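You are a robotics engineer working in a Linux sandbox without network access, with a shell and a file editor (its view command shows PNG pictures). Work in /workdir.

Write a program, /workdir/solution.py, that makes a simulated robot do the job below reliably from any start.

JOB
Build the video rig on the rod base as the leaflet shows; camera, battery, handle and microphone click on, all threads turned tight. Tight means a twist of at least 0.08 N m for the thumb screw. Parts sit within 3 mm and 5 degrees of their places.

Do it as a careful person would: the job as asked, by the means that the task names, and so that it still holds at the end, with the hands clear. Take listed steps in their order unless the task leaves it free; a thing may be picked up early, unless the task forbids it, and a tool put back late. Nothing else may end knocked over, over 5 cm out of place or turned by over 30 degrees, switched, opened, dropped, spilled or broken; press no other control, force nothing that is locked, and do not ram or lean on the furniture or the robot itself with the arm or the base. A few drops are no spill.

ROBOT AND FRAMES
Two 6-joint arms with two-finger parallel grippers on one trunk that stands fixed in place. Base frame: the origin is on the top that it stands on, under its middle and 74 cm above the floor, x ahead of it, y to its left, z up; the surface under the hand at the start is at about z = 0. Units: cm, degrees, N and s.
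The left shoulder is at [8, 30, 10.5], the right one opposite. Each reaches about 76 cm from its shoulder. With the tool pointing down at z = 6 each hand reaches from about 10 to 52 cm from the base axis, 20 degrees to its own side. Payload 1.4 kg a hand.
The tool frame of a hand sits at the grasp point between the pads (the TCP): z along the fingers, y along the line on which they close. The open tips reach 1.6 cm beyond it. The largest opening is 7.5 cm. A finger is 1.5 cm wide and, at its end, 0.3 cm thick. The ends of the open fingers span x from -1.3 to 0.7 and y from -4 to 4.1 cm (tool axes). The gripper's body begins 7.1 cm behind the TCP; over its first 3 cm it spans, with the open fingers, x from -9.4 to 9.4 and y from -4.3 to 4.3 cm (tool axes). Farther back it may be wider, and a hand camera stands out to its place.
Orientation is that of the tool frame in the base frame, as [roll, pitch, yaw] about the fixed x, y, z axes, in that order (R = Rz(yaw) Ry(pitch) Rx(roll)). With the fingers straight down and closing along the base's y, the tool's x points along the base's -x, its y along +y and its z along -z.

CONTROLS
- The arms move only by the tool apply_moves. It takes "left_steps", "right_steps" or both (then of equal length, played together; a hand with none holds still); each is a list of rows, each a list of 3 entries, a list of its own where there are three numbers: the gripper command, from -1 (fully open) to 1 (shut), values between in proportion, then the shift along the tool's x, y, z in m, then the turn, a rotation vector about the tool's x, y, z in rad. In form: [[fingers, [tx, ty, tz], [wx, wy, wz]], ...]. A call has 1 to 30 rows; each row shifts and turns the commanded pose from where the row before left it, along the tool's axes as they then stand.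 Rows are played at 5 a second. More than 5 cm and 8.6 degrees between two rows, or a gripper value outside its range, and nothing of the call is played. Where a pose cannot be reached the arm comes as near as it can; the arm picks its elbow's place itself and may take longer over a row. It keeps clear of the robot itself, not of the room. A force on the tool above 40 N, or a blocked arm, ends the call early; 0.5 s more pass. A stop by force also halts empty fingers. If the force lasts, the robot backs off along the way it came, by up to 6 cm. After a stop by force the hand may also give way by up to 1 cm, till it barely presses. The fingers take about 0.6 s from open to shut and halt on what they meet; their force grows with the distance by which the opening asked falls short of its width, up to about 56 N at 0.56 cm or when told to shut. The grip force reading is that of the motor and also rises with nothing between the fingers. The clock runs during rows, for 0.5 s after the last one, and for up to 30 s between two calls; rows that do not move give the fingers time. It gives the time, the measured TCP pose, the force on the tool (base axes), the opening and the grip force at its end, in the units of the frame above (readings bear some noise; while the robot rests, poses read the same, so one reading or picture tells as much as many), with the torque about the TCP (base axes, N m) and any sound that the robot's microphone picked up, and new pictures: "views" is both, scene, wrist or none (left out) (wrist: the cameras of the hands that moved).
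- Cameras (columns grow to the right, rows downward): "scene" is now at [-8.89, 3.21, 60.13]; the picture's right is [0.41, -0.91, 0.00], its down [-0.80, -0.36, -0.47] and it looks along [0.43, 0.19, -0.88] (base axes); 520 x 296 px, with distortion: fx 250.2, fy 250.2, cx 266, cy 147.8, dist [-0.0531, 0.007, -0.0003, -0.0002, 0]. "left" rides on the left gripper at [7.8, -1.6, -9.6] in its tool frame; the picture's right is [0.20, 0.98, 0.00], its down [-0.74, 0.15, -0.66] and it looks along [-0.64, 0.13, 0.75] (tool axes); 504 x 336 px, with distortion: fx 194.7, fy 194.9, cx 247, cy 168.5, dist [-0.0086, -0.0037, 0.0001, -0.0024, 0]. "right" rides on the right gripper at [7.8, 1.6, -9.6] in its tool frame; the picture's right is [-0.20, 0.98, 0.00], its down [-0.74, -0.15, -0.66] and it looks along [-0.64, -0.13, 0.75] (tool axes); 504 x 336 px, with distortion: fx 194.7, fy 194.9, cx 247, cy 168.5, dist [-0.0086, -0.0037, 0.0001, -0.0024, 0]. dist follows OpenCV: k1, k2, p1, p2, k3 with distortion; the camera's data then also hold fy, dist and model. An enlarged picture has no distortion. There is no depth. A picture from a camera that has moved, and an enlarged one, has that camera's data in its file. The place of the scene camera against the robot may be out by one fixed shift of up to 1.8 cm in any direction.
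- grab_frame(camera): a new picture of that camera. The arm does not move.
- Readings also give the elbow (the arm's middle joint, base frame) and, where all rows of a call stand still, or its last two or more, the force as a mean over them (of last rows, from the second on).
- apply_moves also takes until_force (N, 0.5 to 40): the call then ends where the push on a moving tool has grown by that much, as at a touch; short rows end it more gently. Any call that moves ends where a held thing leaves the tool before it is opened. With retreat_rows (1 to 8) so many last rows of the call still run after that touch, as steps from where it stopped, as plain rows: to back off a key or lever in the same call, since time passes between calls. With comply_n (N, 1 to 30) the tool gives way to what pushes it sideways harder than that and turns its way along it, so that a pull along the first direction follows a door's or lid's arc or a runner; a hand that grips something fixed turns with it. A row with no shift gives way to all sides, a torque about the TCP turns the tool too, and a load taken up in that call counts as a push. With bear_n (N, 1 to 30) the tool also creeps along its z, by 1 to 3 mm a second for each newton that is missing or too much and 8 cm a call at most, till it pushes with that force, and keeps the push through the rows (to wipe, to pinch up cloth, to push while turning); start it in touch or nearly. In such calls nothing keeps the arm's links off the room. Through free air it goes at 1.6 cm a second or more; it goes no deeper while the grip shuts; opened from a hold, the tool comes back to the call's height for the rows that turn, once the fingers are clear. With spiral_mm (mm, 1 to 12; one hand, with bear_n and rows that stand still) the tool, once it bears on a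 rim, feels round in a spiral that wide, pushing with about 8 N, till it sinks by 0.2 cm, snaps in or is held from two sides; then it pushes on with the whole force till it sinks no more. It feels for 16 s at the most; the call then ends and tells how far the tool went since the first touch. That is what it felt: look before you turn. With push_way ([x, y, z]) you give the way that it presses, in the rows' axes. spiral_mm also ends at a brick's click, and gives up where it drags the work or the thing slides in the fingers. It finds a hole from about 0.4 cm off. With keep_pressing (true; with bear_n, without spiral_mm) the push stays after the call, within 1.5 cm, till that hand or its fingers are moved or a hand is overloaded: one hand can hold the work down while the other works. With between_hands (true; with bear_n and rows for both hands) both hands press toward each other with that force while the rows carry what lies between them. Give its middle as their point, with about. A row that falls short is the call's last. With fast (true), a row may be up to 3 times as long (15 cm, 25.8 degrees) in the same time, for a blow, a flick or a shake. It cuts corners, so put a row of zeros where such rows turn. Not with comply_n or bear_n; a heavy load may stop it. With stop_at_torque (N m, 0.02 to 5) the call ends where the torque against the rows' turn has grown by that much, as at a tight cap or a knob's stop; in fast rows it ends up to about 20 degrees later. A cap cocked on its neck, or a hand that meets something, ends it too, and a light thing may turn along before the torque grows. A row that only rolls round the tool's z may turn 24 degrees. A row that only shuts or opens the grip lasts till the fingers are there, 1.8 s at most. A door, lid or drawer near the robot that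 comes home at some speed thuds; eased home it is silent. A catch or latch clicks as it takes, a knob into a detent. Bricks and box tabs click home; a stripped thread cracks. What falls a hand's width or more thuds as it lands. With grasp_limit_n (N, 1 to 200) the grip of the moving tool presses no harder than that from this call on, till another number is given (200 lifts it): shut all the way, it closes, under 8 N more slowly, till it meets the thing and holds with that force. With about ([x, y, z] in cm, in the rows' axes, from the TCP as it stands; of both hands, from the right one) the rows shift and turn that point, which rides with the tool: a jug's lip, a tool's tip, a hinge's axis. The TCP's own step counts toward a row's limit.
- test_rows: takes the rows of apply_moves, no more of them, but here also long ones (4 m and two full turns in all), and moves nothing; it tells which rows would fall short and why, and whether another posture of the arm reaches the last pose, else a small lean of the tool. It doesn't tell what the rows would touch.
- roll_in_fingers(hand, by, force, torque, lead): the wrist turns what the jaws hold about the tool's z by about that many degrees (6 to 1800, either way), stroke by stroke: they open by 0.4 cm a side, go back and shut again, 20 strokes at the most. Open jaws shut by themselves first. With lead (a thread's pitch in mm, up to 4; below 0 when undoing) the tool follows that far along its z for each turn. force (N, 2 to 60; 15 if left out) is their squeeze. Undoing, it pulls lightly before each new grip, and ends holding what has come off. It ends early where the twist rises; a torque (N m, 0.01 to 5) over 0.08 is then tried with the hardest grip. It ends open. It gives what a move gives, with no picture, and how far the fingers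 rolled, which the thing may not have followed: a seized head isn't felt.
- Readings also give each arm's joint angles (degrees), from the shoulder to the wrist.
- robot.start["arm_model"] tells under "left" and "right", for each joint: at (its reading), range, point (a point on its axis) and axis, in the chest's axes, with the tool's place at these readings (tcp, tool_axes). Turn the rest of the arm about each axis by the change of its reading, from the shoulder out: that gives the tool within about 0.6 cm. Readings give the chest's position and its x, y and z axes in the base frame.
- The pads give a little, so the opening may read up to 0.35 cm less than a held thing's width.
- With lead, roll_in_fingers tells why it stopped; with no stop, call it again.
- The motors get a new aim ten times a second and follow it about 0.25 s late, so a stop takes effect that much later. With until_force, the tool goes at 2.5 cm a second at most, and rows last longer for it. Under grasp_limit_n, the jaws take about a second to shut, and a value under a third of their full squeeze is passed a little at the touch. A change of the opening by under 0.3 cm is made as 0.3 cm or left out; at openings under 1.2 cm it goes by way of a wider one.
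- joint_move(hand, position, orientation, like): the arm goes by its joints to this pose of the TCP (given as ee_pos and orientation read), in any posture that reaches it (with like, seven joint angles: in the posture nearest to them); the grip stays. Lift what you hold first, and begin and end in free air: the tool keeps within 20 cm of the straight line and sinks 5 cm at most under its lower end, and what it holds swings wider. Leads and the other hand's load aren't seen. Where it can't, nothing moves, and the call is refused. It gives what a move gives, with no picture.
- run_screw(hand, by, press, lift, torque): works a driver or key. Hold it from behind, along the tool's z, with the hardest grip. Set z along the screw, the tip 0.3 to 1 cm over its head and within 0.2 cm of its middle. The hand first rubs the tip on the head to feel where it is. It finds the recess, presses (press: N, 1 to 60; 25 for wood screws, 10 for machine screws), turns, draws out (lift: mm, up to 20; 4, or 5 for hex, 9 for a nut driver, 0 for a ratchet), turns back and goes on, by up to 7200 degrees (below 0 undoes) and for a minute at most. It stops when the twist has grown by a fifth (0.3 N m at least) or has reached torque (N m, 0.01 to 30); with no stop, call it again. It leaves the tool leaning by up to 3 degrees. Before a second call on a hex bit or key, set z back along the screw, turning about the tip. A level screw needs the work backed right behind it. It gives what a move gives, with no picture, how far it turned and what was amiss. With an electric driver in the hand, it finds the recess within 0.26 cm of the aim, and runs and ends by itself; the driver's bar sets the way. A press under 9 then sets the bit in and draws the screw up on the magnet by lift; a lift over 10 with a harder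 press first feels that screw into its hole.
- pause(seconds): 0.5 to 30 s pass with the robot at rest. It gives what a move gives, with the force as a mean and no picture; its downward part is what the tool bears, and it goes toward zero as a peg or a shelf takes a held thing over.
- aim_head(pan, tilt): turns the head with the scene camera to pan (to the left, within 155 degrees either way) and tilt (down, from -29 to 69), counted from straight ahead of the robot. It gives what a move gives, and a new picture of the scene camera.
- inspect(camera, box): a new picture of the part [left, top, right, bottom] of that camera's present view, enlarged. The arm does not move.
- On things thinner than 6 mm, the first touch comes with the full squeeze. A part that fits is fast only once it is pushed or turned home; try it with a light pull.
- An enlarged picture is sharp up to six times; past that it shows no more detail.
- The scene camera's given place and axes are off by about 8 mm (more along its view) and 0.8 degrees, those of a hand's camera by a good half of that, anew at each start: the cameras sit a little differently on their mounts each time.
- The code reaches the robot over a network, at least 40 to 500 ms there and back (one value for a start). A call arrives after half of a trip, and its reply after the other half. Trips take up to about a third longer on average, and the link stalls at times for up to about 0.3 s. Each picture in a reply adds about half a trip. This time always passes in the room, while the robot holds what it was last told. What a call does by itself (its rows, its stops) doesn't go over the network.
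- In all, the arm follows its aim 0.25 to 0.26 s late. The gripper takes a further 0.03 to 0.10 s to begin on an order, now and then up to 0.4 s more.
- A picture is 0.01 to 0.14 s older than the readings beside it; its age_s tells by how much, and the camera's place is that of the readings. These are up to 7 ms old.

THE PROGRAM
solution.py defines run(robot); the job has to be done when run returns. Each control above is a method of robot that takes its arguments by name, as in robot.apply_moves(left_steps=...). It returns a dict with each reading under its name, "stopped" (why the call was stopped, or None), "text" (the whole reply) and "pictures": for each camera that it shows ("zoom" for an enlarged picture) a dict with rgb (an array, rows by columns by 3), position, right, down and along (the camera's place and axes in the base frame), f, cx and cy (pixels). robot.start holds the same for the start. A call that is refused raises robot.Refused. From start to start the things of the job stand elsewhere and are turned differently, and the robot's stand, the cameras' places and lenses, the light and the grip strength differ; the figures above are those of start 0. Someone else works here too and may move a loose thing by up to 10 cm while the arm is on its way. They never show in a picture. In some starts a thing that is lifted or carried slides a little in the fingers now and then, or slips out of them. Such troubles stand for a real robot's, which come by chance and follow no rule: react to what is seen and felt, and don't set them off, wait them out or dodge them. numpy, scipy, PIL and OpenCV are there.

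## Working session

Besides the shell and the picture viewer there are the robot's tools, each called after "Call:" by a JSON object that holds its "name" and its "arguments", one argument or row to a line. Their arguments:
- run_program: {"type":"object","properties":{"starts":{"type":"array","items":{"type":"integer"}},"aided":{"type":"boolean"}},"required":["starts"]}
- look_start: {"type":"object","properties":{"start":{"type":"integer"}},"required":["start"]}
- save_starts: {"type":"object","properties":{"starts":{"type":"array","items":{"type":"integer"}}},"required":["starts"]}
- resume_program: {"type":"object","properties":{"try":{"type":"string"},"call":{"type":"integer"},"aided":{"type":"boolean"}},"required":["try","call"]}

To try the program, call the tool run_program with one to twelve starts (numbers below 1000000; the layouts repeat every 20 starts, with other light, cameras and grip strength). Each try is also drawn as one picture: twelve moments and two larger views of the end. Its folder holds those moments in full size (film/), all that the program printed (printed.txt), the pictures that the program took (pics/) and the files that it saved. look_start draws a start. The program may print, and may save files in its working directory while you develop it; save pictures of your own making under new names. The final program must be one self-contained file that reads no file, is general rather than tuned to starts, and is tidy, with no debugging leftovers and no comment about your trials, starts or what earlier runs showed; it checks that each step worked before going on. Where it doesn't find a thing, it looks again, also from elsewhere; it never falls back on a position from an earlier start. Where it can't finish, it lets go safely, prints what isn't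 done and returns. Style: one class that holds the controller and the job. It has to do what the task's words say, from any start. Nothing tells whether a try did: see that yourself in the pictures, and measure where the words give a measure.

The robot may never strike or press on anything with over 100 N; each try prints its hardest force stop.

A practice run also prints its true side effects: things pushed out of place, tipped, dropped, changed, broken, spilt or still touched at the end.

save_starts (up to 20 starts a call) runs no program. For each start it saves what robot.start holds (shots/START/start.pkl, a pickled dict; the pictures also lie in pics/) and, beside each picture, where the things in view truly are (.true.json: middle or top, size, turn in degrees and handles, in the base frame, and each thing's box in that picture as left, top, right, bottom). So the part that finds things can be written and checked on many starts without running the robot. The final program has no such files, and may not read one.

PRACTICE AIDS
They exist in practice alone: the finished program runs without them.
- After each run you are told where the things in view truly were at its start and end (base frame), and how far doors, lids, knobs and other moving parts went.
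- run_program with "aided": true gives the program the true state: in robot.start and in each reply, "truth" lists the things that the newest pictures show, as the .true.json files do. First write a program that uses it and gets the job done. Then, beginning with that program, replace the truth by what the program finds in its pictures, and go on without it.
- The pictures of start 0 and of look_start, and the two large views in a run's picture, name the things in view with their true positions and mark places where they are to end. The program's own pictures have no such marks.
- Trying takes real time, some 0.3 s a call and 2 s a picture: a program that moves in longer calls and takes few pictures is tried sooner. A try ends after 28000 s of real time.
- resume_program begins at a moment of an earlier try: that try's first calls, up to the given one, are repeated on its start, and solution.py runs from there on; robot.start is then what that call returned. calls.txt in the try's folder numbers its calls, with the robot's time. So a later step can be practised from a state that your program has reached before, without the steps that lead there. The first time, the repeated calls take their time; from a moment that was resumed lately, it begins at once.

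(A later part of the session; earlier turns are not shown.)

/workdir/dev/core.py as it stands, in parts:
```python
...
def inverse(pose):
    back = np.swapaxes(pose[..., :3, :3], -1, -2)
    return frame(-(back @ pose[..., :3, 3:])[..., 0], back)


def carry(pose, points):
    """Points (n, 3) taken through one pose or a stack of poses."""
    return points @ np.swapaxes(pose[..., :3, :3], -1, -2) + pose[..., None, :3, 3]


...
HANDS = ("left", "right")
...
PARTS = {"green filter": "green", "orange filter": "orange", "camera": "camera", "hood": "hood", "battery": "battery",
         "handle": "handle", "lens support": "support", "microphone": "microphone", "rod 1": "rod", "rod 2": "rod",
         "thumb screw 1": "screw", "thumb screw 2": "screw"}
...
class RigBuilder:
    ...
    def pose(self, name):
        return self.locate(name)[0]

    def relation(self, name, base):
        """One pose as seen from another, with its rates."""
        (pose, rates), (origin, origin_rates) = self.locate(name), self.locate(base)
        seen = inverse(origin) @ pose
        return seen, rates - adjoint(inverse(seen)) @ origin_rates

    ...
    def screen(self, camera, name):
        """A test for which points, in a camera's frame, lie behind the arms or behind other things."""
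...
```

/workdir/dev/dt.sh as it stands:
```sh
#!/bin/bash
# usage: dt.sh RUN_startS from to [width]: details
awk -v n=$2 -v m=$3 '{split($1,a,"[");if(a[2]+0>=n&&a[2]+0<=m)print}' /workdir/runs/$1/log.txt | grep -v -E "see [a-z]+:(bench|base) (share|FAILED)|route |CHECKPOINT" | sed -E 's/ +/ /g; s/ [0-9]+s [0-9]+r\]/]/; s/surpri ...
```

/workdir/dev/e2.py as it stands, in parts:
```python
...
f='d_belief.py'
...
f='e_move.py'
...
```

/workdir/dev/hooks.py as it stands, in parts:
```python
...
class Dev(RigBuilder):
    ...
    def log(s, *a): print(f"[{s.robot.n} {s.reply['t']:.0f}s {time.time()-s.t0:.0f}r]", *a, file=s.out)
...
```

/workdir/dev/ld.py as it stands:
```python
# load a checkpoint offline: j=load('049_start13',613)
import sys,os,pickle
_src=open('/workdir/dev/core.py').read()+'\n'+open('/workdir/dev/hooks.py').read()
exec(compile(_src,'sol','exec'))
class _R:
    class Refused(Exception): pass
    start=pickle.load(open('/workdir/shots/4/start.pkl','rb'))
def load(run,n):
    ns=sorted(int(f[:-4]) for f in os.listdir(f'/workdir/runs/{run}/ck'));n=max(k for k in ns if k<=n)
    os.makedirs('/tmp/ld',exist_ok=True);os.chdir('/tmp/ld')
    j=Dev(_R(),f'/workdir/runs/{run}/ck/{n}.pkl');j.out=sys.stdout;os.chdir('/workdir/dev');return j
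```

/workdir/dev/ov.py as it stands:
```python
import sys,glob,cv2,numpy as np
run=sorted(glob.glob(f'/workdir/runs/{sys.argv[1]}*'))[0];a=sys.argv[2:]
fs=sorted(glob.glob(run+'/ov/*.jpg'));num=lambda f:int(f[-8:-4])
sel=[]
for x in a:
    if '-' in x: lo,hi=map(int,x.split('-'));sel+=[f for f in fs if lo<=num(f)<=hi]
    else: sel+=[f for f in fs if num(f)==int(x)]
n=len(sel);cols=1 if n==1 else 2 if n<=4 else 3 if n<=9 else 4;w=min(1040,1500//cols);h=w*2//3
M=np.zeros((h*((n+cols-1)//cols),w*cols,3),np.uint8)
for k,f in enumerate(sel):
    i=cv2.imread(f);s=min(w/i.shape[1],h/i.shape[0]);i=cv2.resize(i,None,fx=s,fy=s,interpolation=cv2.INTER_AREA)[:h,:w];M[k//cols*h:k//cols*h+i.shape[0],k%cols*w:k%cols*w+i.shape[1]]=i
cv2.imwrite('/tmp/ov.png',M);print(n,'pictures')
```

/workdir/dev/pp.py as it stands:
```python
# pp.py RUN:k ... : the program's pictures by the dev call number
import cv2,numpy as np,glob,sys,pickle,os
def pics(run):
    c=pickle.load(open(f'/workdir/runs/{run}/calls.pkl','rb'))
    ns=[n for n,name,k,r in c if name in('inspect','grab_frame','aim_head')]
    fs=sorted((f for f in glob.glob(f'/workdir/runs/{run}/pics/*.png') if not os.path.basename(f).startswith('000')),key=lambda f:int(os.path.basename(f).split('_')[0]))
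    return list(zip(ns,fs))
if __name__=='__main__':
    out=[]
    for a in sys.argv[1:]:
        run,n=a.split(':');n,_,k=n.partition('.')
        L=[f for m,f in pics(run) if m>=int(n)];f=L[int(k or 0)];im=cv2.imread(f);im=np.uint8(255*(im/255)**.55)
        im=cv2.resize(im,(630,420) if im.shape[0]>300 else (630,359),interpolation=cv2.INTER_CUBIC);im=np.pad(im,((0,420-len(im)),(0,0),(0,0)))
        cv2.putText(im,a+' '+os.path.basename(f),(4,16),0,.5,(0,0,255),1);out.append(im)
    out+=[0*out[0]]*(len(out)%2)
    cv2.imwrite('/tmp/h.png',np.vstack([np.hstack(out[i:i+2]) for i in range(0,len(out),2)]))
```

View /tmp/ov.png

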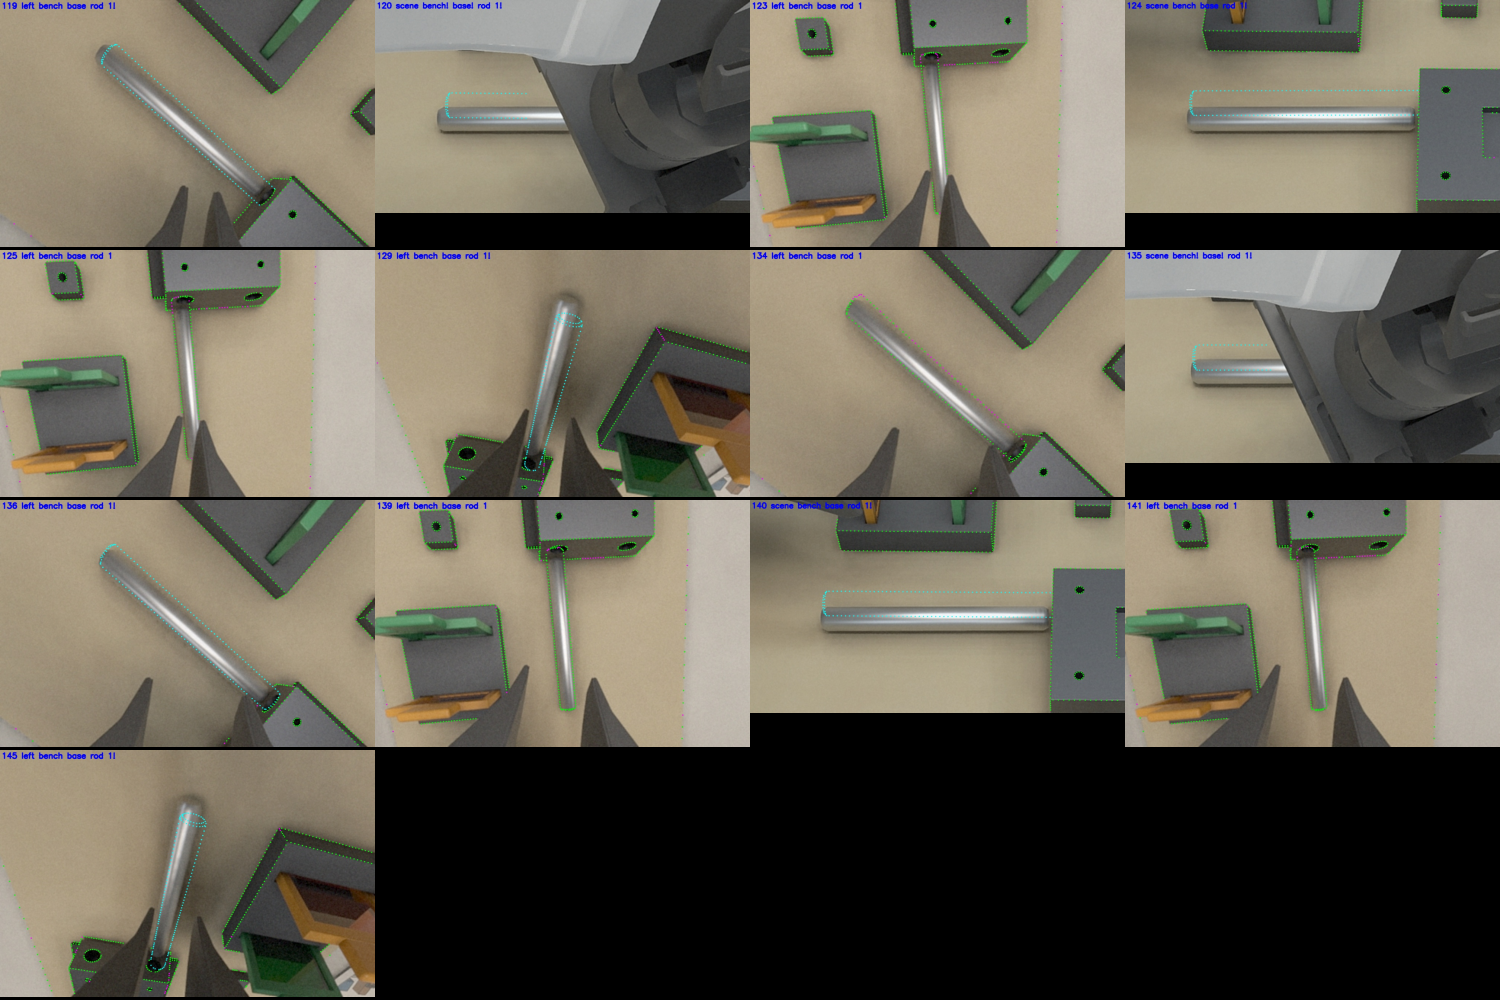

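```bash
cd /workdir/dev; grep -c "advance to 4.85" ../runs/05[06]_*/log.txt | sed 's/.*runs.//; s/.log.txt//' | tr '\n' ' '; echo; grep "PUT rod\|PICK rod\|DONE.*rod" ../runs/056_start58/log.txt | cut -c1-150;  ./dt.sh 056_start58 100 160 190 | grep -v "resync\|bench\|:base\|route" | head -70
```

```text
050_start20:2 050_start22:4 050_start24:9 050_start25:2 050_start27:4 050_start28:2 050_start29:2 050_start30:2 050_start31:4 050_start33:2 050_start34:2 050_start38:3 056_start21:2 056_start23:0 056_start32:13 056_start35:2 056_start36:4 056_start37:4 056_start39:2 056_start46:4 056_start47:8 056_start53:25 056_start58:40 056_start60:2 
[86 257s 434r] PICK rod 2 left w 1.5 grasp [ 0.   -1.81  1.16] [ 0.    0.26 -0.97]
[102 302s 470r] PUT rod 2 left far rod [ 2.98 10.51  3.   -0.    0.    0.  ]
[225 539s 761r] PUT rod 2 left far rod [ 2.99 10.47  2.98 -0.01  0.01 -0.  ]
[337 755s 1026r] PUT rod 2 left None [16.   37.5   2.69  0.17  0.26  0.  ]
[359 794s 1083r] PICK rod 2 left w 1.5 grasp [-0.21  2.11  0.77] [ 0.21 -0.61 -0.77]
[373 827s 1116r] PUT rod 2 left far rod [ 2.97 10.45  2.97 -0.01  0.01 -0.  ]
[424 936s 1272r] DONE far rod rod 2 error 0.19 [([27.2, 28.0, 1.5], -135.0, 0), ([33.0, -7.5, 3.0], -90.0, 18), ([30.0, -18.0, 2.8], -90.0, 0)]
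[430 961s 1295r] PICK rod 1 left w 1.5 grasp [0.   2.87 0.99] [ 0.    0.13 -0.99]
[444 992s 1334r] PUT rod 1 left None [16.   37.5   1.55  0.    0.    3.14]
[460 1018s 1372r] PICK rod 1 left w 1.5 grasp [0.  1.5 1.2] [ 0.  0. -1.]
[474 1044s 1396r] PUT rod 1 left near rod [-3.   10.44  2.99 -0.01  0.01 -0.  ]
[585 1263s 1667r] PUT rod 1 left near rod [-2.94 10.42  2.96 -0.   -0.   -0.  ]
[699 1489s 1946r] PUT rod 1 left None [16.   37.5   1.55  0.    0.   -0.52]
[719 1526s 1989r] PICK rod 1 left w 1.5 grasp [ 0.   -3.31  1.16] [ 0.    0.26 -0.97]
[738 1569s 2034r] PICK rod 1 right w 1.5 grasp [0.   0.9  1.04] [ 0.    0.5  -0.87]
[753 1608s 2068r] PUT rod 1 right near rod [-2.98 10.41  2.96 -0.   -0.   -0.  ]
[779 1656s 2127r] DONE near rod rod 1 error 0.15 [([27.0, -7.6, 3.0], 90.0, 46), ([33.0, -7.6, 3.0], -90.0, 18), ([30.0, -18.1, 2.8], -90.0, 0)]
[102] see left:rod 2 share 0.81 n 91 sur 3.3 moved 0.19cm 0.8deg colour 0.58
[102] see scene:rod 2 share 0.78 n 84 sur 23.0 moved 0.21cm 0.8deg colour 0.51
[102] PLAN rod 2 2.2s 14>l20:0.1
[102] PUT rod 2 left far rod [2.98 10.51 3. -0. 0. 0.]
[107] see left:rod 2 share 0.84 n 89 sur 2.4 moved 0.28cm 2.7deg colour 0.52
[107] see scene:rod 2 share 0.91 n 30 sur 5.8 moved 0.28cm 2.7deg colour 0.49
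[108] settle in 1 [-0. 0.1 0.06] 0.12
[111] see left:rod 2 share 0.84 n 90 sur 4.0 moved 0.03cm 0.1deg colour 0.50
[111] see scene:rod 2 share 0.90 n 32 sur 2.1 moved 0.03cm 0.1deg colour 0.48
[116] settle in 5 [0.06 -0. -0.1] 0.11
[117] advance to 4.85 got 5.31 lag [0.06 0.32 -0.13 -1.14 0.51 0.09] F [-0.1, 1.9, 0.3] side [-0.26 -0.02 0.12] [1.02 0.2 0.13]
[121] see left:rod 2 share 0.83 n 91 sur 3.2 moved 0.04cm 0.2deg colour 0.51
[121] see scene:rod 2 share 0.89 n 35 sur 2.9 moved 0.04cm 0.2deg colour 0.49
[126] settle in 4 [0.06 0.05 -0.02] 0.08
[127] advance to 4.85 got 5.38 lag [-0.05 0.29 -0.05 -1.02 0.75 0.16] F [0.6, 1.1, 0.4] side [-0.05 -0.02 0.16] [1. -0.06 0.47]
[131] see left:rod 2 share 0.80 n 90 sur 2.8 moved 0.03cm 0.2deg colour 0.50
[131] see scene:rod 2 share 0.85 n 35 sur 2.5 moved 0.03cm 0.2deg colour 0.51
[132] ACROSS rod 2
[138] see right:rod 2 share 0.89 n 51 sur 5.6 moved 0.16cm 1.7deg colour 0.55
[138] see left:rod 2 share 0.82 n 91 sur 3.0 moved 0.16cm 1.6deg colour 0.47
[138] see scene:rod 2 share 0.89 n 35 sur 0.7 moved 0.16cm 1.6deg colour 0.48
[145] settle in 5 [-0.09 -0. -0.04] 0.10
[146] advance to 4.85 got 5.40 lag [-0.11 0.25 -0.17 -0.87 0.48 -0.04] F [-0.5, 2.4, -0.6] side [-0.03 -0.02 0.06] [0.91 0.11 0.34]
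[150] see left:rod 2 share 0.84 n 90 sur 1.7 moved 0.07cm 1.0deg colour 0.51
[150] see scene:rod 2 share 0.92 n 32 sur 2.2 moved 0.07cm 1.0deg colour 0.45
[156] settle in 5 [-0.06 0.01 -0.03] 0.07
[157] advance to 4.85 got 5.46 lag [-0.23 0.47 0.21 -1.55 0.25 -0.27] F [0.2, 0.9, 0.1] side [-0.02 -0.02 0.21] [0.9 0.28 0.19]
```

```bash
cd /workdir/dev; python3 ov.py 056_start58 109-138; cat > t59.py <<'EOF'
# true vs believed rod tip at the entry attempts
from ld import *
import re
def rows(run):
    c=pickle.load(open(f'/workdir/runs/{run}/calls.pkl','rb'));txt=open(f'/workdir/runs/{run}/log.txt').read()
    cks=sorted(int(f[:-4]) for f in os.listdir(f'/workdir/runs/{run}/ck'));j=None
    adv={int(m.group(1)):float(m.group(2)) for m in re.finditer(r'^\[(\d+) .*?\]   advance to 4.85 got (\S+)',txt,re.M)}
    for n,name,k,r in c:
        T=r.get('truth') or []
        if name=='inspect' and n in cks and any(-12<n-a<6 for a in adv):
            d=pickle.load(open(f'/workdir/runs/{run}/ck/{n}.pkl','rb'));nm=[p for p in d['parts'] if p.startswith('rod') and d['parents'][p] in HANDS]
            if not nm: continue
            if j is None: j=load(run,n);kinds=j.kinds
            j.__dict__.update({k:d[k] for k in('values','cov','parents','slots','motors','aims','reply','entered')});j.parts={n:j.parts.get(n) or kinds[PARTS[n]] for n in d['parts']}
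            P=j.relation(nm[0],'base')[0]
            b=[t for t in T if t['name']=='rod base'];rs=[t for t in T if t['name']=='rig rod']
            if not b or not rs: continue
            b=np.array([*b[0]['centre'][:2],0]);t=min(rs,key=lambda t:np.linalg.norm(t['centre']-b-P[:3,3]))
            a=P[:3,1]*np.sign(P[1,1])
            nxt=min((x for x in adv if x>n),default=None)
            print(run[4:],n,d['parents'][nm[0]][0],'est',P[:3,3],'yaw %.1f pitch %.1f'%(np.degrees(-a[0]),np.degrees(a[2])),'true',t['centre']-b,(t['yaw']%180)-90,t['tilt'],t['foot_top_z'],'err',P[:3,3]-(t['centre']-b),'next',adv.get(nxt))
for run in sys.argv[1:]: rows(run)
EOF
python3 t59.py 056_start58 | head -50
```

```text
13 pictures
start58 107 l est [ 2.95 17.53  3.26] yaw -0.8 pitch -2.5 true [ 3.  17.5  3. ] 0.0 15 [2.1, 4.0] err [-0.05  0.03  0.26] next 5.31
start58 111 l est [ 2.93 16.78  3.08] yaw 0.1 pitch -0.2 true [ 3.  16.8  2.8] 1.0 15 [1.6, 4.1] err [-0.07 -0.02  0.28] next 5.31
start58 121 l est [ 2.83 16.02  3.07] yaw 0.3 pitch 1.0 true [ 2.9 16.1  2.8] 2.0 15 [1.4, 4.2] err [-0.07 -0.08  0.27] next 5.38
start58 131 l est [ 2.99 15.99  3.18] yaw 0.6 pitch 1.1 true [ 3.1 16.   2.9] 2.0 16 [1.4, 4.3] err [-0.11 -0.01  0.28] next 5.4
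start58 138 l est [ 3.11 16.65  2.79] yaw 0.9 pitch 3.0 true [ 3.2 16.6  2.6] 2.0 15 [1.2, 4.1] err [-0.09  0.05  0.19] next 5.4
start58 150 l est [ 2.98 16.03  2.99] yaw 0.3 pitch 0.1 true [ 3.1 16.   2.8] 1.0 15 [1.6, 4.0] err [-0.12  0.03  0.19] next 5.46
start58 161 l est [ 2.93 16.    3.23] yaw 0.2 pitch 0.5 true [ 3.  16.   2.9] 1.0 15 [1.6, 4.3] err [-0.07  0.    0.33] next 5.32
start58 170 l est [ 2.95 16.    3.17] yaw 0.5 pitch 1.3 true [ 3.1 16.   2.9] 2.0 15 [1.5, 4.3] err [-0.15  0.    0.27] next 5.53
start58 177 l est [ 2.89 16.73  2.83] yaw 0.8 pitch 3.1 true [ 3.  16.7  2.6] 2.0 15 [1.2, 4.0] err [-0.11  0.03  0.23] next 5.53
start58 187 l est [ 3.1  16.03  3.11] yaw 0.0 pitch -0.3 true [ 3.2 16.   2.8] 1.0 15 [1.6, 4.0] err [-0.1   0.03  0.31] next 5.4
start58 196 l est [ 2.88 16.    2.93] yaw 0.5 pitch 1.2 true [ 3.  16.   2.6] 2.0 15 [1.3, 4.0] err [-0.12 -0.    0.33] next 5.41
start58 207 l est [ 2.95 16.    3.35] yaw 0.1 pitch 0.3 true [ 3.1 16.   3. ] 2.0 15 [1.7, 4.4] err [-0.15 -0.    0.35] next 5.41
start58 214 l est [ 3.26 16.01  3.28] yaw 0.8 pitch 0.9 true [ 3.4 16.   2.9] 2.0 15 [1.5, 4.3] err [-0.14  0.01  0.38] next 5.45
start58 225 l est [ 3.26 16.43  3.14] yaw 1.0 pitch 1.3 true [ 3.5 16.5  2.8] 2.0 15 [1.4, 4.2] err [-0.24 -0.07  0.34] next 5.45
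start58 229 l est [ 3.16 17.52  3.1 ] yaw 0.2 pitch -0.3 true [ 3.3 17.5  2.7] 2.0 15 [1.4, 4.0] err [-0.14  0.02  0.4 ] next 5.45
start58 233 l est [ 2.83 16.73  3.04] yaw -0.4 pitch -0.1 true [ 3.  16.7  2.7] 1.0 15 [1.3, 4.0] err [-0.17  0.03  0.34] next 5.45
start58 239 l est [ 2.96 16.02  3.1 ] yaw 0.5 pitch 1.5 true [ 3.1 16.   2.7] 2.0 16 [1.2, 4.2] err [-0.14  0.02  0.4 ] next 5.43
start58 250 l est [ 3.01 16.03  2.94] yaw 0.6 pitch 1.3 true [ 3.2 16.   2.6] 2.0 15 [1.2, 4.0] err [-0.19  0.03  0.34] next 5.39
start58 257 l est [ 2.94 16.42  2.77] yaw 0.5 pitch 1.3 true [ 3.1 16.5  2.5] 2.0 15 [1.1, 3.9] err [-0.16 -0.08  0.27] next 5.39
start58 266 l est [ 3.   15.97  3.19] yaw 0.1 pitch 0.6 true [ 3.1 16.   2.9] 2.0 15 [1.5, 4.2] err [-0.1  -0.03  0.29] next 5.49
start58 275 l est [ 2.98 16.03  2.79] yaw 0.5 pitch 2.0 true [ 3.1 16.   2.5] 2.0 15 [1.1, 4.0] err [-0.12  0.03  0.29] next 5.38
start58 284 l est [ 3.07 15.98  3.34] yaw 0.4 pitch 0.0 true [ 3.2 16.   3. ] 2.0 15 [1.7, 4.3] err [-0.13 -0.02  0.34] next 5.42
start58 291 l est [ 3.22 16.56  3.25] yaw 0.4 pitch 0.5 true [ 3.3 16.6  3. ] 2.0 15 [1.7, 4.3] err [-0.08 -0.04  0.25] next 5.42
start58 303 l est [ 3.15 15.98  3.22] yaw 0.3 pitch 0.6 true [ 3.3 16.   2.9] 2.0 15 [1.6, 4.3] err [-0.15 -0.02  0.32] next 5.51
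start58 312 l est [ 2.83 15.99  3.07] yaw 0.4 pitch 1.4 true [ 3.  16.   2.8] 2.0 15 [1.4, 4.2] err [-0.17 -0.01  0.27] next 5.32
start58 322 l est [ 3.   16.06  3.25] yaw 0.5 pitch 0.7 true [ 3.1 16.   2.9] 2.0 15 [1.5, 4.2] err [-0.1   0.06  0.35] next 5.43
start58 330 l est [ 3.25 16.    3.1 ] yaw 0.4 pitch 0.4 true [ 3.4 16.   2.7] 2.0 15 [1.4, 4.1] err [-0.15 -0.    0.4 ] next 5.09
start58 377 l est [ 2.83 17.48  2.88] yaw -0.2 pitch 0.0 true [ 2.8 17.5  2.9] 0.0 19 [1.8, 3.9] err [ 0.03 -0.02 -0.02] next 5.09
start58 381 l est [ 3.09 16.89  3.09] yaw 0.4 pitch 0.5 true [ 3.1 16.9  3.1] 1.0 19 [2.0, 4.1] err [-0.01 -0.01 -0.01] next 5.09
start58 390 l est [ 2.92 15.59  3.2 ] yaw 0.7 pitch 1.0 true [ 2.9 15.7  3.1] 1.0 18 [2.0, 4.3] err [ 0.02 -0.11  0.1 ] next 5.13
start58 398 l est [ 2.84 15.42  3.25] yaw 0.7 pitch 0.5 true [ 2.9 15.5  3.2] 1.0 18 [2.1, 4.3] err [-0.06 -0.08  0.05] next 5.12
start58 405 l est [ 2.81 16.67  3.03] yaw 0.6 pitch 1.0 true [ 2.8 16.7  3. ] 1.0 18 [1.9, 4.1] err [ 0.01 -0.03  0.03] next 5.12
start58 479 l est [-3.27 17.42  3.17] yaw -0.7 pitch -2.4 true [-3.1 17.4  3. ] 0.0 15 [2.1, 4.0] err [-0.17  0.02  0.17] next 5.46
start58 483 l est [-2.93 16.81  2.94] yaw 0.1 pitch 0.1 true [-2.8 16.8  2.8] 1.0 15 [1.6, 3.9] err [-0.13  0.01  0.14] next 5.46
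start58 493 l est [-3.01 16.    3.11] yaw 0.0 pitch 0.5 true [-2.9 16.   2.9] 1.0 15 [1.7, 4.2] err [-0.11 -0.    0.21] next 5.31
start58 502 l est [-2.98 15.98  3.17] yaw 0.6 pitch 1.9 true [-2.8 16.   2.9] 1.0 16 [1.6, 4.3] err [-0.18 -0.02  0.27] next 5.39
start58 509 l est [-2.99 16.53  3.02] yaw 0.5 pitch 2.2 true [-2.9 16.5  2.9] 1.0 16 [1.5, 4.3] err [-0.09  0.03  0.12] next 5.39
start58 517 l est [-3.03 15.96  3.15] yaw 0.5 pitch 1.1 true [-2.9 15.9  3. ] 1.0 15 [1.8, 4.2] err [-0.13  0.06  0.15] next 5.42
start58 526 l est [-3.1  16.01  3.14] yaw 0.4 pitch 0.9 true [-2.9 16.   3. ] 1.0 16 [1.7, 4.2] err [-0.2   0.01  0.14] next 5.56
start58 536 l est [-3.21 15.8   3.26] yaw -0.2 pitch 0.5 true [-3.  16.   3.1] 1.0 16 [1.7, 4.4] err [-0.21 -0.2   0.16] next 5.39
start58 543 l est [-3.17 16.6   3.08] yaw -0.1 pitch 1.6 true [-3.1 16.7  3. ] 1.0 16 [1.7, 4.3] err [-0.07 -0.1   0.08] next 5.39
start58 551 l est [-2.8  15.97  3.25] yaw 0.0 pitch 1.0 true [-2.7 16.1  3.2] 1.0 15 [1.9, 4.4] err [-0.1  -0.13  0.05] next 5.38
start58 559 l est [-3.19 16.06  2.93] yaw 0.4 pitch 1.1 true [-3.  16.1  2.8] 1.0 15 [1.6, 4.1] err [-0.19 -0.04  0.13] next 5.4
start58 568 l est [-2.89 16.04  3.48] yaw 0.1 pitch 0.6 true [-2.7 16.1  3.3] 1.0 15 [2.1, 4.6] err [-0.19 -0.06  0.18] next 5.44
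start58 576 l est [-2.85 16.02  3.01] yaw 0.4 pitch 1.4 true [-2.7 16.1  2.9] 1.0 15 [1.6, 4.2] err [-0.15 -0.08  0.11] next 5.51
start58 585 l est [-2.75 16.65  2.79] yaw 0.6 pitch 1.6 true [-2.6 16.7  2.7] 1.0 15 [1.4, 4.0] err [-0.15 -0.05  0.09] next 5.51
start58 589 l est [-2.93 17.61  2.85] yaw 0.2 pitch 0.5 true [-2.7 17.7  2.7] 1.0 15 [1.6, 3.8] err [-0.23 -0.09  0.15] next 5.51
start58 593 l est [-2.99 16.72  3.12] yaw 0.0 pitch -0.1 true [-2.9 16.7  3. ] 1.0 15 [1.9, 4.0] err [-0.09  0.02  0.12] next 5.51
start58 599 l est [-2.97 15.99  3.11] yaw -0.4 pitch 0.4 true [-2.8 16.1  2.9] 0.0 15 [1.7, 4.1] err [-0.17 -0.11  0.21] next 5.43
start58 608 l est [-2.87 16.    3.09] yaw 0.7 pitch 1.5 true [-2.7 16.1  2.9] 1.0 16 [1.7, 4.2] err [-0.17 -0.1   0.19] next 5.3
```

View /tmp/ov.png

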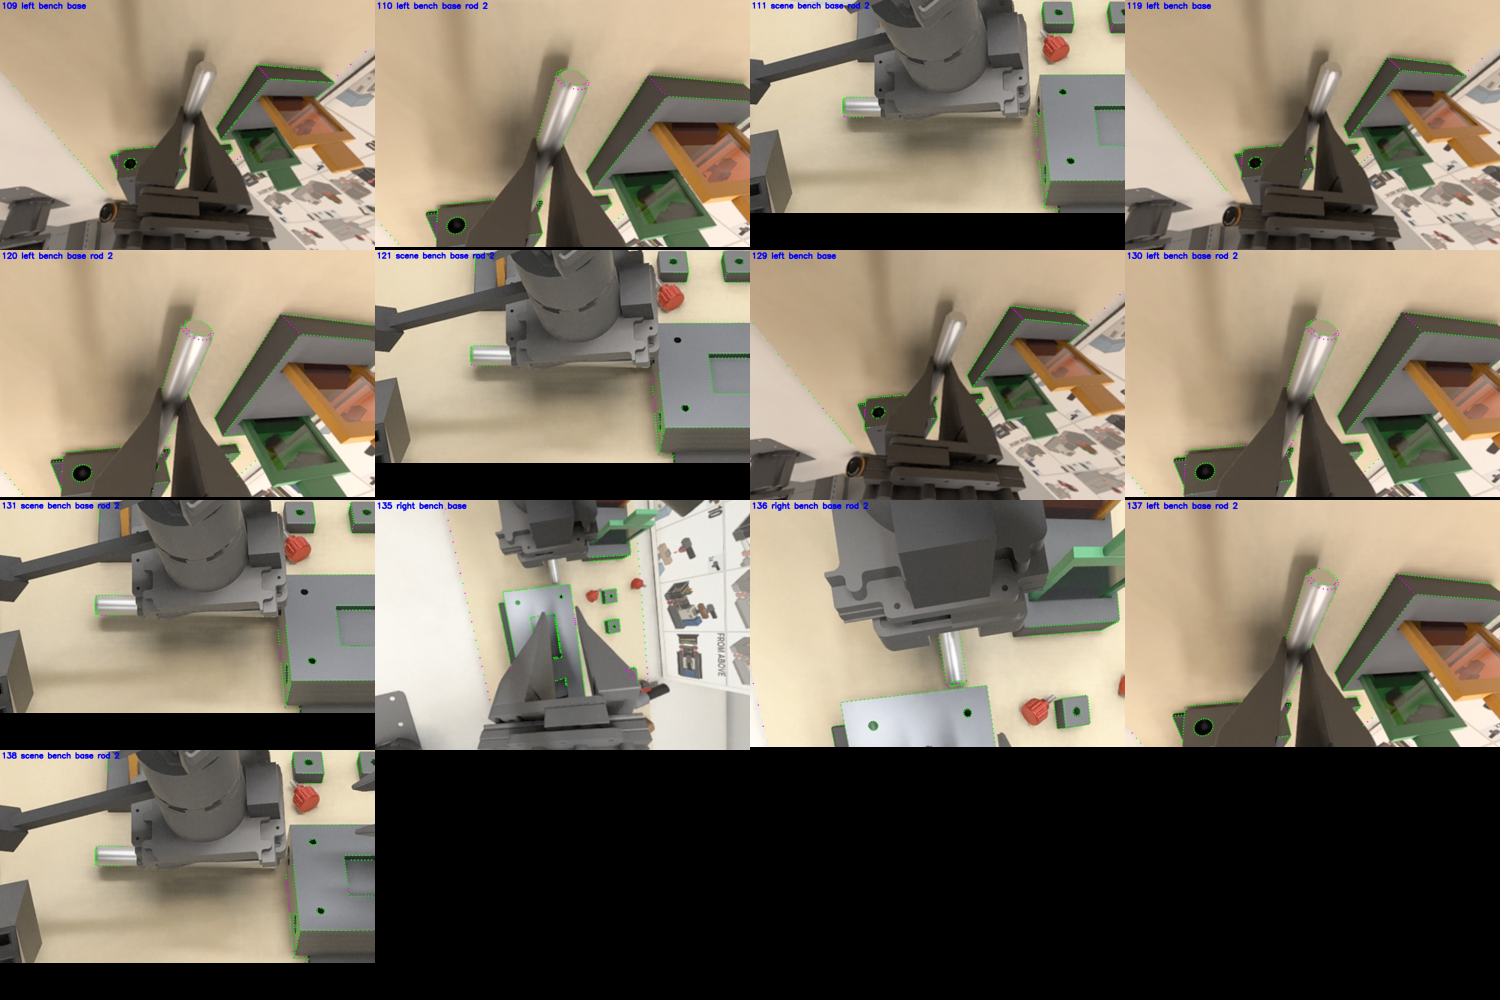

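```bash
cd /workdir/dev; cat > t60.py <<'EOF'
# episodes of a held rod: groups of pictures with the state after each, and the truth
from t55 import *
def episodes(run):
    c=pickle.load(open(f'/workdir/runs/{run}/calls.pkl','rb'));P=dict(pics(run));txt=open(f'/workdir/runs/{run}/log.txt').read()
    cks=set(int(f[:-4]) for f in os.listdir(f'/workdir/runs/{run}/ck'))
    adv={int(m.group(1)):float(m.group(2)) for m in re.finditer(r'^\[(\d+) .*?\]   advance to 4.85 got (\S+)',txt,re.M)}
    picks=[(int(m.group(1)),m.group(2),m.group(3)) for m in re.finditer(r'^\[(\d+) .*?\] PICK (.*?) (left|right) w',txt,re.M)]
    for (a,name,hand),(b,_,_) in zip(picks,picks[1:]+[(9999,0,0)]):
        if not name.startswith('rod') or not any(a<x<b for x in adv): continue
        last=max(x for x in adv if a<x<b);g=[];G=[];start=None;base=None
        for n,nm,k,r in c:
            for t in r.get('truth') or []:
                if t['name']=='rod base': base=np.array([*t['centre'][:2],0])
            if not a<n<=last: continue
            if start is None:
                if n in cks and pickle.load(open(f'/workdir/runs/{run}/ck/{n}.pkl','rb'))['parents'][name]==hand: start=n
                continue
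            if nm in('inspect','grab_frame'): g.append((n,k['camera'],P[n],nm,[t for t in r['truth'] if t['name']=='rig rod']));continue
            if g: G.append(dict(pics=g,base=base,after=sum(a<x<g[0][0] for x in adv)))
            g=[]
        yield dict(run=run,name=name,hand=hand,start=start,groups=G,adv=[adv[x] for x in sorted(adv) if a<x<b])
if __name__=='__main__':
    E=[e for run in sorted(glob.glob('/workdir/runs/05[06]_*')+glob.glob('/workdir/runs/049_*')) for e in episodes(os.path.basename(run))]
    pickle.dump(E,open('/workdir/dev/eps.pkl','wb'));print(len(E))
    for e in E:
        out=''
        for g in e['groups'][:3]:
            j=load(e['run'],g['pics'][-1][0]) if not out and 'j' not in globals() else j
            d=pickle.load(open(f"/workdir/runs/{e['run']}/ck/{g['pics'][-1][0]}.pkl",'rb'));j.__dict__.update({k:d[k] for k in('values','cov','parents','slots','motors','aims','reply','entered')});j.parts={n:j.parts.get(n) or j.kinds[PARTS[n]] for n in d['parts']}
            P=j.relation(e['name'],'base')[0];rs=[t for p in g['pics'] for t in p[4]]
            if not rs: out+=' -';continue
            t=min(rs,key=lambda t:np.linalg.norm(t['centre']-g['base']-P[:3,3]));out+=' '+str((P[:3,3]-(t['centre']-g['base']))[[0,2]])
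        tip=P[:3,3]-6*P[:3,1]*np.sign(P[1,1]);vis=[not j.screen(c,e['name'])(carry(inverse(j.pose(c+' camera')),tip[None]))[0] for c in ('scene',e['hand'])]
        T=j.pose(e['hand']);print(e['run'],e['hand'][0],len(e['adv']),out,'tip seen',np.int8(vis),'cam y %+.0f'%T[1,0],'z',T[:3,2])
EOF
time python3 t60.py
```

```text
74
049_start1 l 1  [ 0.01 -0.26] [-0.02 -0.08] [ 0.03 -0.04] tip seen [1 0] cam y +1 z [-0.   -0.12 -0.99]
049_start1 l 1  [-0.06  0.03] [-0.02  0.05] [-0.    0.06] tip seen [1 1] cam y -1 z [-0.26  0.01 -0.96]
049_start10 l 1  [ 0.04 -0.07] [-0.02 -0.06] [ 0.02 -0.02] tip seen [1 1] cam y +1 z [ 0.   -0.37 -0.93]
049_start10 l 1  [ 0.23 -0.06] [-0.06 -0.1 ] [ 0.04 -0.11] tip seen [0 1] cam y +1 z [ 0.26 -0.05 -0.97]
049_start12 l 1  [-0.01 -0.02] [-0.02 -0.11] [-0.02 -0.05] tip seen [1 1] cam y +1 z [ 0.01  0.   -1.  ]
049_start12 l 2  [ 0.02 -0.08] [-0.05  0.  ] [-0.04 -0.  ] tip seen [1 1] cam y -1 z [-0.25 -0.26 -0.93]
049_start13 l 1  [ 0.12 -0.24] [-0.01  0.  ] [ 0.08 -0.21] tip seen [1 0] cam y +1 z [ 0.25 -0.25 -0.93]
049_start13 l 8  [0.04 0.05] [-0.03  0.06] [-0.04  0.02] tip seen [1 0] cam y +1 z [-0.   -0.12 -0.99]
049_start14 l 4  [-0.02 -0.04] [-0.04  0.01] [-0.02 -0.07] tip seen [0 0] cam y +1 z [ 0.5  -0.14 -0.86]
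049_start14 r 1  [ 0.05 -0.08] [-0.03 -0.05] [ 0.03 -0.01] tip seen [1 1] cam y -1 z [ 0.26  0.02 -0.97]
049_start15 l 1  [ 0.03 -0.08] [0.02 0.01] [-0.   -0.08] tip seen [1 1] cam y +1 z [-0.   -0.11 -0.99]
049_start15 l 1  [ 0.03 -0.09] [ 0.13 -0.2 ] [ 0.06 -0.14] tip seen [0 1] cam y +1 z [ 0.5   0.02 -0.87]
049_start16 l 1  [-0.02  0.05] [-0.02  0.  ] [-0.03 -0.05] tip seen [1 1] cam y -1 z [-0.  0. -1.]
049_start16 l 1  [ 0.03 -0.08] [-0.06 -0.03] [-0.02  0.03] tip seen [1 0] cam y +1 z [-0.01 -0.12 -0.99]
049_start17 l 1  [ 0.04 -0.07] [ 0.08 -0.06] [ 0.07 -0.02] tip seen [0 1] cam y +1 z [ 0.25 -0.12 -0.96]
049_start17 l 1  [ 0.07 -0.03] [ 0.12 -0.09] [ 0.11 -0.03] tip seen [0 1] cam y +1 z [ 0.5   0.01 -0.87]
049_start18 l 2  [ 0.08 -0.05] [ 0.01 -0.11] [ 0.03 -0.05] tip seen [0 1] cam y +1 z [ 0.26 -0.03 -0.97]
049_start18 l 12  [ 0.02 -0.07] [-0.1   0.34] [-0.2   0.41] tip seen [0 1] cam y +1 z [ 0.25  0.19 -0.95]
049_start19 l 1  [0.01 0.02] [-0.04 -0.04] [ 0.03 -0.01] tip seen [1 1] cam y -1 z [-0.01 -0.26 -0.97]
049_start19 l 1  [ 0.1  -0.09] [-0.03  0.07] [-0.   -0.02] tip seen [1 0] cam y +1 z [-0.   -0.13 -0.99]
049_start3 l 1  [-0.01  0.01] [ 0.04 -0.04] [ 0.07 -0.09] tip seen [1 1] cam y +1 z [-0.01 -0.12 -0.99]
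049_start3 l 1  [0.02 0.07] [-0.06 -0.04] [-0.01 -0.02] tip seen [0 0] cam y +1 z [ 0.26 -0.1  -0.96]
049_start7 l 3  [0.12 0.02] [-0.02  0.02] [ 0.04 -0.06] tip seen [1 0] cam y +1 z [-0.   -0.24 -0.97]
049_start7 l 1  [ 0.03 -0.14] [0.02 0.  ] [ 0.01 -0.04] tip seen [1 0] cam y +1 z [ 0.   -0.02 -1.  ]
050_start20 l 1  [ 0.07 -0.09] [ 0.04 -0.04] [-0.01 -0.03] tip seen [1 0] cam y +1 z [-0.    0.02 -1.  ]
050_start20 l 1  [ 0.11 -0.05] [0.02 0.04] [-0.03 -0.05] tip seen [1 0] cam y +1 z [-0.01 -0.12 -0.99]
050_start22 l 1  [-0.   -0.02] [ 0.01 -0.06] [ 0.05 -0.03] tip seen [1 1] cam y -1 z [-0. -0. -1.]
050_start22 l 3  [ 0.01 -0.01] [ 0.03 -0.06] [-0.04 -0.07] tip seen [1 0] cam y +1 z [-0.   -0.12 -0.99]
050_start24 l 1  [-0.02  0.05] [0.06 0.03] [0.09 0.  ] tip seen [0 1] cam y +1 z [ 0.26  0.02 -0.97]
050_start24 l 8  [-0.02 -0.07] [-0.   -0.01] [-0.08 -0.04] tip seen [1 1] cam y +1 z [-0. -0. -1.]
050_start25 l 1  [ 0.1  -0.19] [ 0.02 -0.08] [ 0.02 -0.06] tip seen [1 1] cam y -1 z [-0.01 -0.   -1.  ]
050_start25 l 1  [-0.05 -0.1 ] [ 0.04 -0.  ] [ 0.03 -0.07] tip seen [1 0] cam y +1 z [-0.01 -0.13 -0.99]
050_start27 l 3  [-0.   0.1] [ 0.05 -0.05] [0.06 0.01] tip seen [1 1] cam y +1 z [-0.01 -0.37 -0.93]
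050_start27 l 1  [ 0.2  -0.18] [ 0.02 -0.07] [-0.06  0.02] tip seen [0 1] cam y +1 z [-0.   -0.02 -1.  ]
050_start28 l 1  [ 0.22 -0.09] [ 0.02 -0.09] [ 0.04 -0.05] tip seen [1 0] cam y +1 z [-0.   -0.14 -0.99]
050_start28 r 1  [-0.14 -0.22] [-0.02 -0.09] [ 0.   -0.08] tip seen [0 1] cam y -1 z [ 0.25  0.12 -0.96]
050_start29 l 1  [-0.03 -0.06] [-0.02 -0.05] [ 0.07 -0.07] tip seen [1 1] cam y +1 z [ 0.   -0.13 -0.99]
050_start29 l 1  [ 0.11 -0.08] [ 0.05 -0.13] [ 0.01 -0.06] tip seen [0 1] cam y +1 z [ 0.26 -0.11 -0.96]
050_start30 l 1  [0.11 0.07] [0.05 0.08] [0.04 0.07] tip seen [1 1] cam y +1 z [ 0.01 -0.7  -0.72]
050_start30 l 1  [0.08 0.07] [0.   0.01] [ 0.02 -0.06] tip seen [0 1] cam y +1 z [ 0.5  -0.02 -0.87]
050_start31 l 1  [ 0.11 -0.12] [ 0.03 -0.02] [-0.02 -0.07] tip seen [0 0] cam y +1 z [ 0.25 -0.25 -0.94]
050_start31 l 3  [ 0.03 -0.11] [-0.   -0.14] [-0.06 -0.14] tip seen [0 0] cam y +1 z [ 0.5   0.01 -0.87]
050_start33 l 1  [ 0.06 -0.12] [ 0.08 -0.02] [ 0.04 -0.07] tip seen [1 0] cam y +1 z [ 0.25 -0.24 -0.94]
050_start33 l 1  [ 0.07 -0.07] [-0.03  0.04] [-0.05 -0.02] tip seen [1 0] cam y +1 z [-0.01 -0.12 -0.99]
050_start34 r 1  [ 0.1  -0.25] [-0.06 -0.08] [ 0.05 -0.07] tip seen [1 1] cam y -1 z [ 0.26 -0.01 -0.97]
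050_start34 l 1  [-0.13  0.14] [ 0.04 -0.02] [ 0.15 -0.05] tip seen [0 0] cam y +1 z [ 0.5  -0.12 -0.86]
050_start38 l 1  [ 0.07 -0.11] [ 0.08 -0.1 ] [ 0.05 -0.1 ] tip seen [0 1] cam y +1 z [ 0.26 -0.11 -0.96]
050_start38 l 1  [-0.03  0.07] [ 0.   -0.06] [-0.04 -0.11] tip seen [0 1] cam y +1 z [ 0.25  0.14 -0.96]
050_start38 l 1  [0.06 0.01] [-0.05 -0.06] [-0.08 -0.06] tip seen [0 1] cam y +1 z [ 0.26 -0.03 -0.97]
056_start21 l 1  [-0.   -0.06] [ 0.03 -0.01] [-0.02 -0.07] tip seen [1 1] cam y -1 z [-0.    0.01 -1.  ]
056_start21 l 1  [ 0.19 -0.06] [ 0.02 -0.07] [ 0.02 -0.  ] tip seen [1 0] cam y +1 z [-0.  0. -1.]
056_start32 l 1  [-0.08  0.01] [ 0.01 -0.06] [-0.04 -0.05] tip seen [1 1] cam y -1 z [-0.26  0.01 -0.97]
056_start32 l 12  [-0.17  0.02] [-0.03  0.04] [-0.04  0.04] tip seen [0 0] cam y +1 z [ 0.47  0.33 -0.82]
056_start35 l 1  [-0.15 -0.04] [-0.   -0.01] [-0.03 -0.03] tip seen [1 1] cam y +1 z [-0.   -0.12 -0.99]
056_start35 l 1  [ 0.04 -0.04] [ 0.   -0.03] [ 0.04 -0.03] tip seen [0 1] cam y +1 z [-0.    0.01 -1.  ]
056_start36 l 1  [-0.03  0.01] [-0.   -0.03] [-0.01 -0.07] tip seen [1 1] cam y -1 z [-0.01  0.01 -1.  ]
056_start36 l 3  [-0.06  0.08] [-0.05  0.06] [-0.07  0.07] tip seen [1 1] cam y -1 z [-0.01  0.01 -1.  ]
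056_start37 l 3  [-0.1 -0.1] [-0.08 -0.03] [0.02 0.03] tip seen [1 0] cam y +1 z [-0.   -0.13 -0.99]
056_start37 l 1  [-0.12 -0.31] [-0.06 -0.02] [-0.05  0.03] tip seen [1 1] cam y -1 z [-0.25 -0.32 -0.91]
056_start39 l 1  [ 0.05 -0.09] [0.01 0.04] [ 0.04 -0.  ] tip seen [0 0] cam y +1 z [ 0.25 -0.13 -0.96]
056_start39 l 1  [ 0.14 -0.08] [-0.   -0.05] [-0.05 -0.  ] tip seen [1 0] cam y +1 z [-0.   -0.12 -0.99]
056_start46 l 1  [-0.09 -0.06] [ 0.02 -0.06] [-0.   -0.05] tip seen [1 0] cam y +1 z [-0.   -0.01 -1.  ]
056_start46 l 3  [ 0.02 -0.02] [-0.09  0.11] [-0.06  0.12] tip seen [0 0] cam y +1 z [ 0.26 -0.09 -0.96]
056_start47 l 1  [ 0.04 -0.05] [ 0.01 -0.02] [ 0.01 -0.  ] tip seen [1 0] cam y +1 z [-0.   -0.13 -0.99]
056_start47 l 7  [ 0.13 -0.16] [-0.09  0.1 ] [-0.06  0.26] tip seen [0 0] cam y +1 z [-0.  0. -1.]
056_start53 l 1  [ 0.16 -0.15] [ 0.04 -0.  ] [ 0.03 -0.05] tip seen [1 0] cam y +1 z [ 0.25 -0.25 -0.94]
056_start53 l 18  [ 0.02 -0.01] [-0.02 -0.01] [-0.04  0.05] tip seen [1 0] cam y +1 z [ 0.   -0.12 -0.99]
056_start53 l 6  [0.1  0.01] [-0.06  0.12] [-0.11  0.15] tip seen [1 0] cam y +1 z [-0.   -0.24 -0.97]
056_start58 l 18  [ 0.16 -0.09] [-0.15  0.16] [-0.07  0.28] tip seen [0 0] cam y +1 z [ 0.25 -0.2  -0.95]
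056_start58 l 3  [0.14 0.31] [ 0.03 -0.02] [-0.01 -0.01] tip seen [1 0] cam y +1 z [ 0.   -0.64 -0.77]
056_start58 l 18  [-0.02  0.2 ] [-0.17  0.17] [-0.13  0.14] tip seen [0 0] cam y +1 z [ 0.25  0.04 -0.97]
056_start58 r 1  [ 0.03 -0.13] [-0.08 -0.01] [-0.04  0.  ] tip seen [1 1] cam y -1 z [ 0.    0.49 -0.87]
056_start60 l 1  [ 0.1  -0.13] [ 0.06 -0.01] [-0.    0.02] tip seen [1 1] cam y +1 z [ 0. -0. -1.]
056_start60 l 1  [ 0.07 -0.13] [ 0.   -0.01] [-0.04 -0.01] tip seen [1 1] cam y +1 z [-0.01 -0.12 -0.99]
real	0m10.016s
user	0m10.273s
sys	0m0.356s
```

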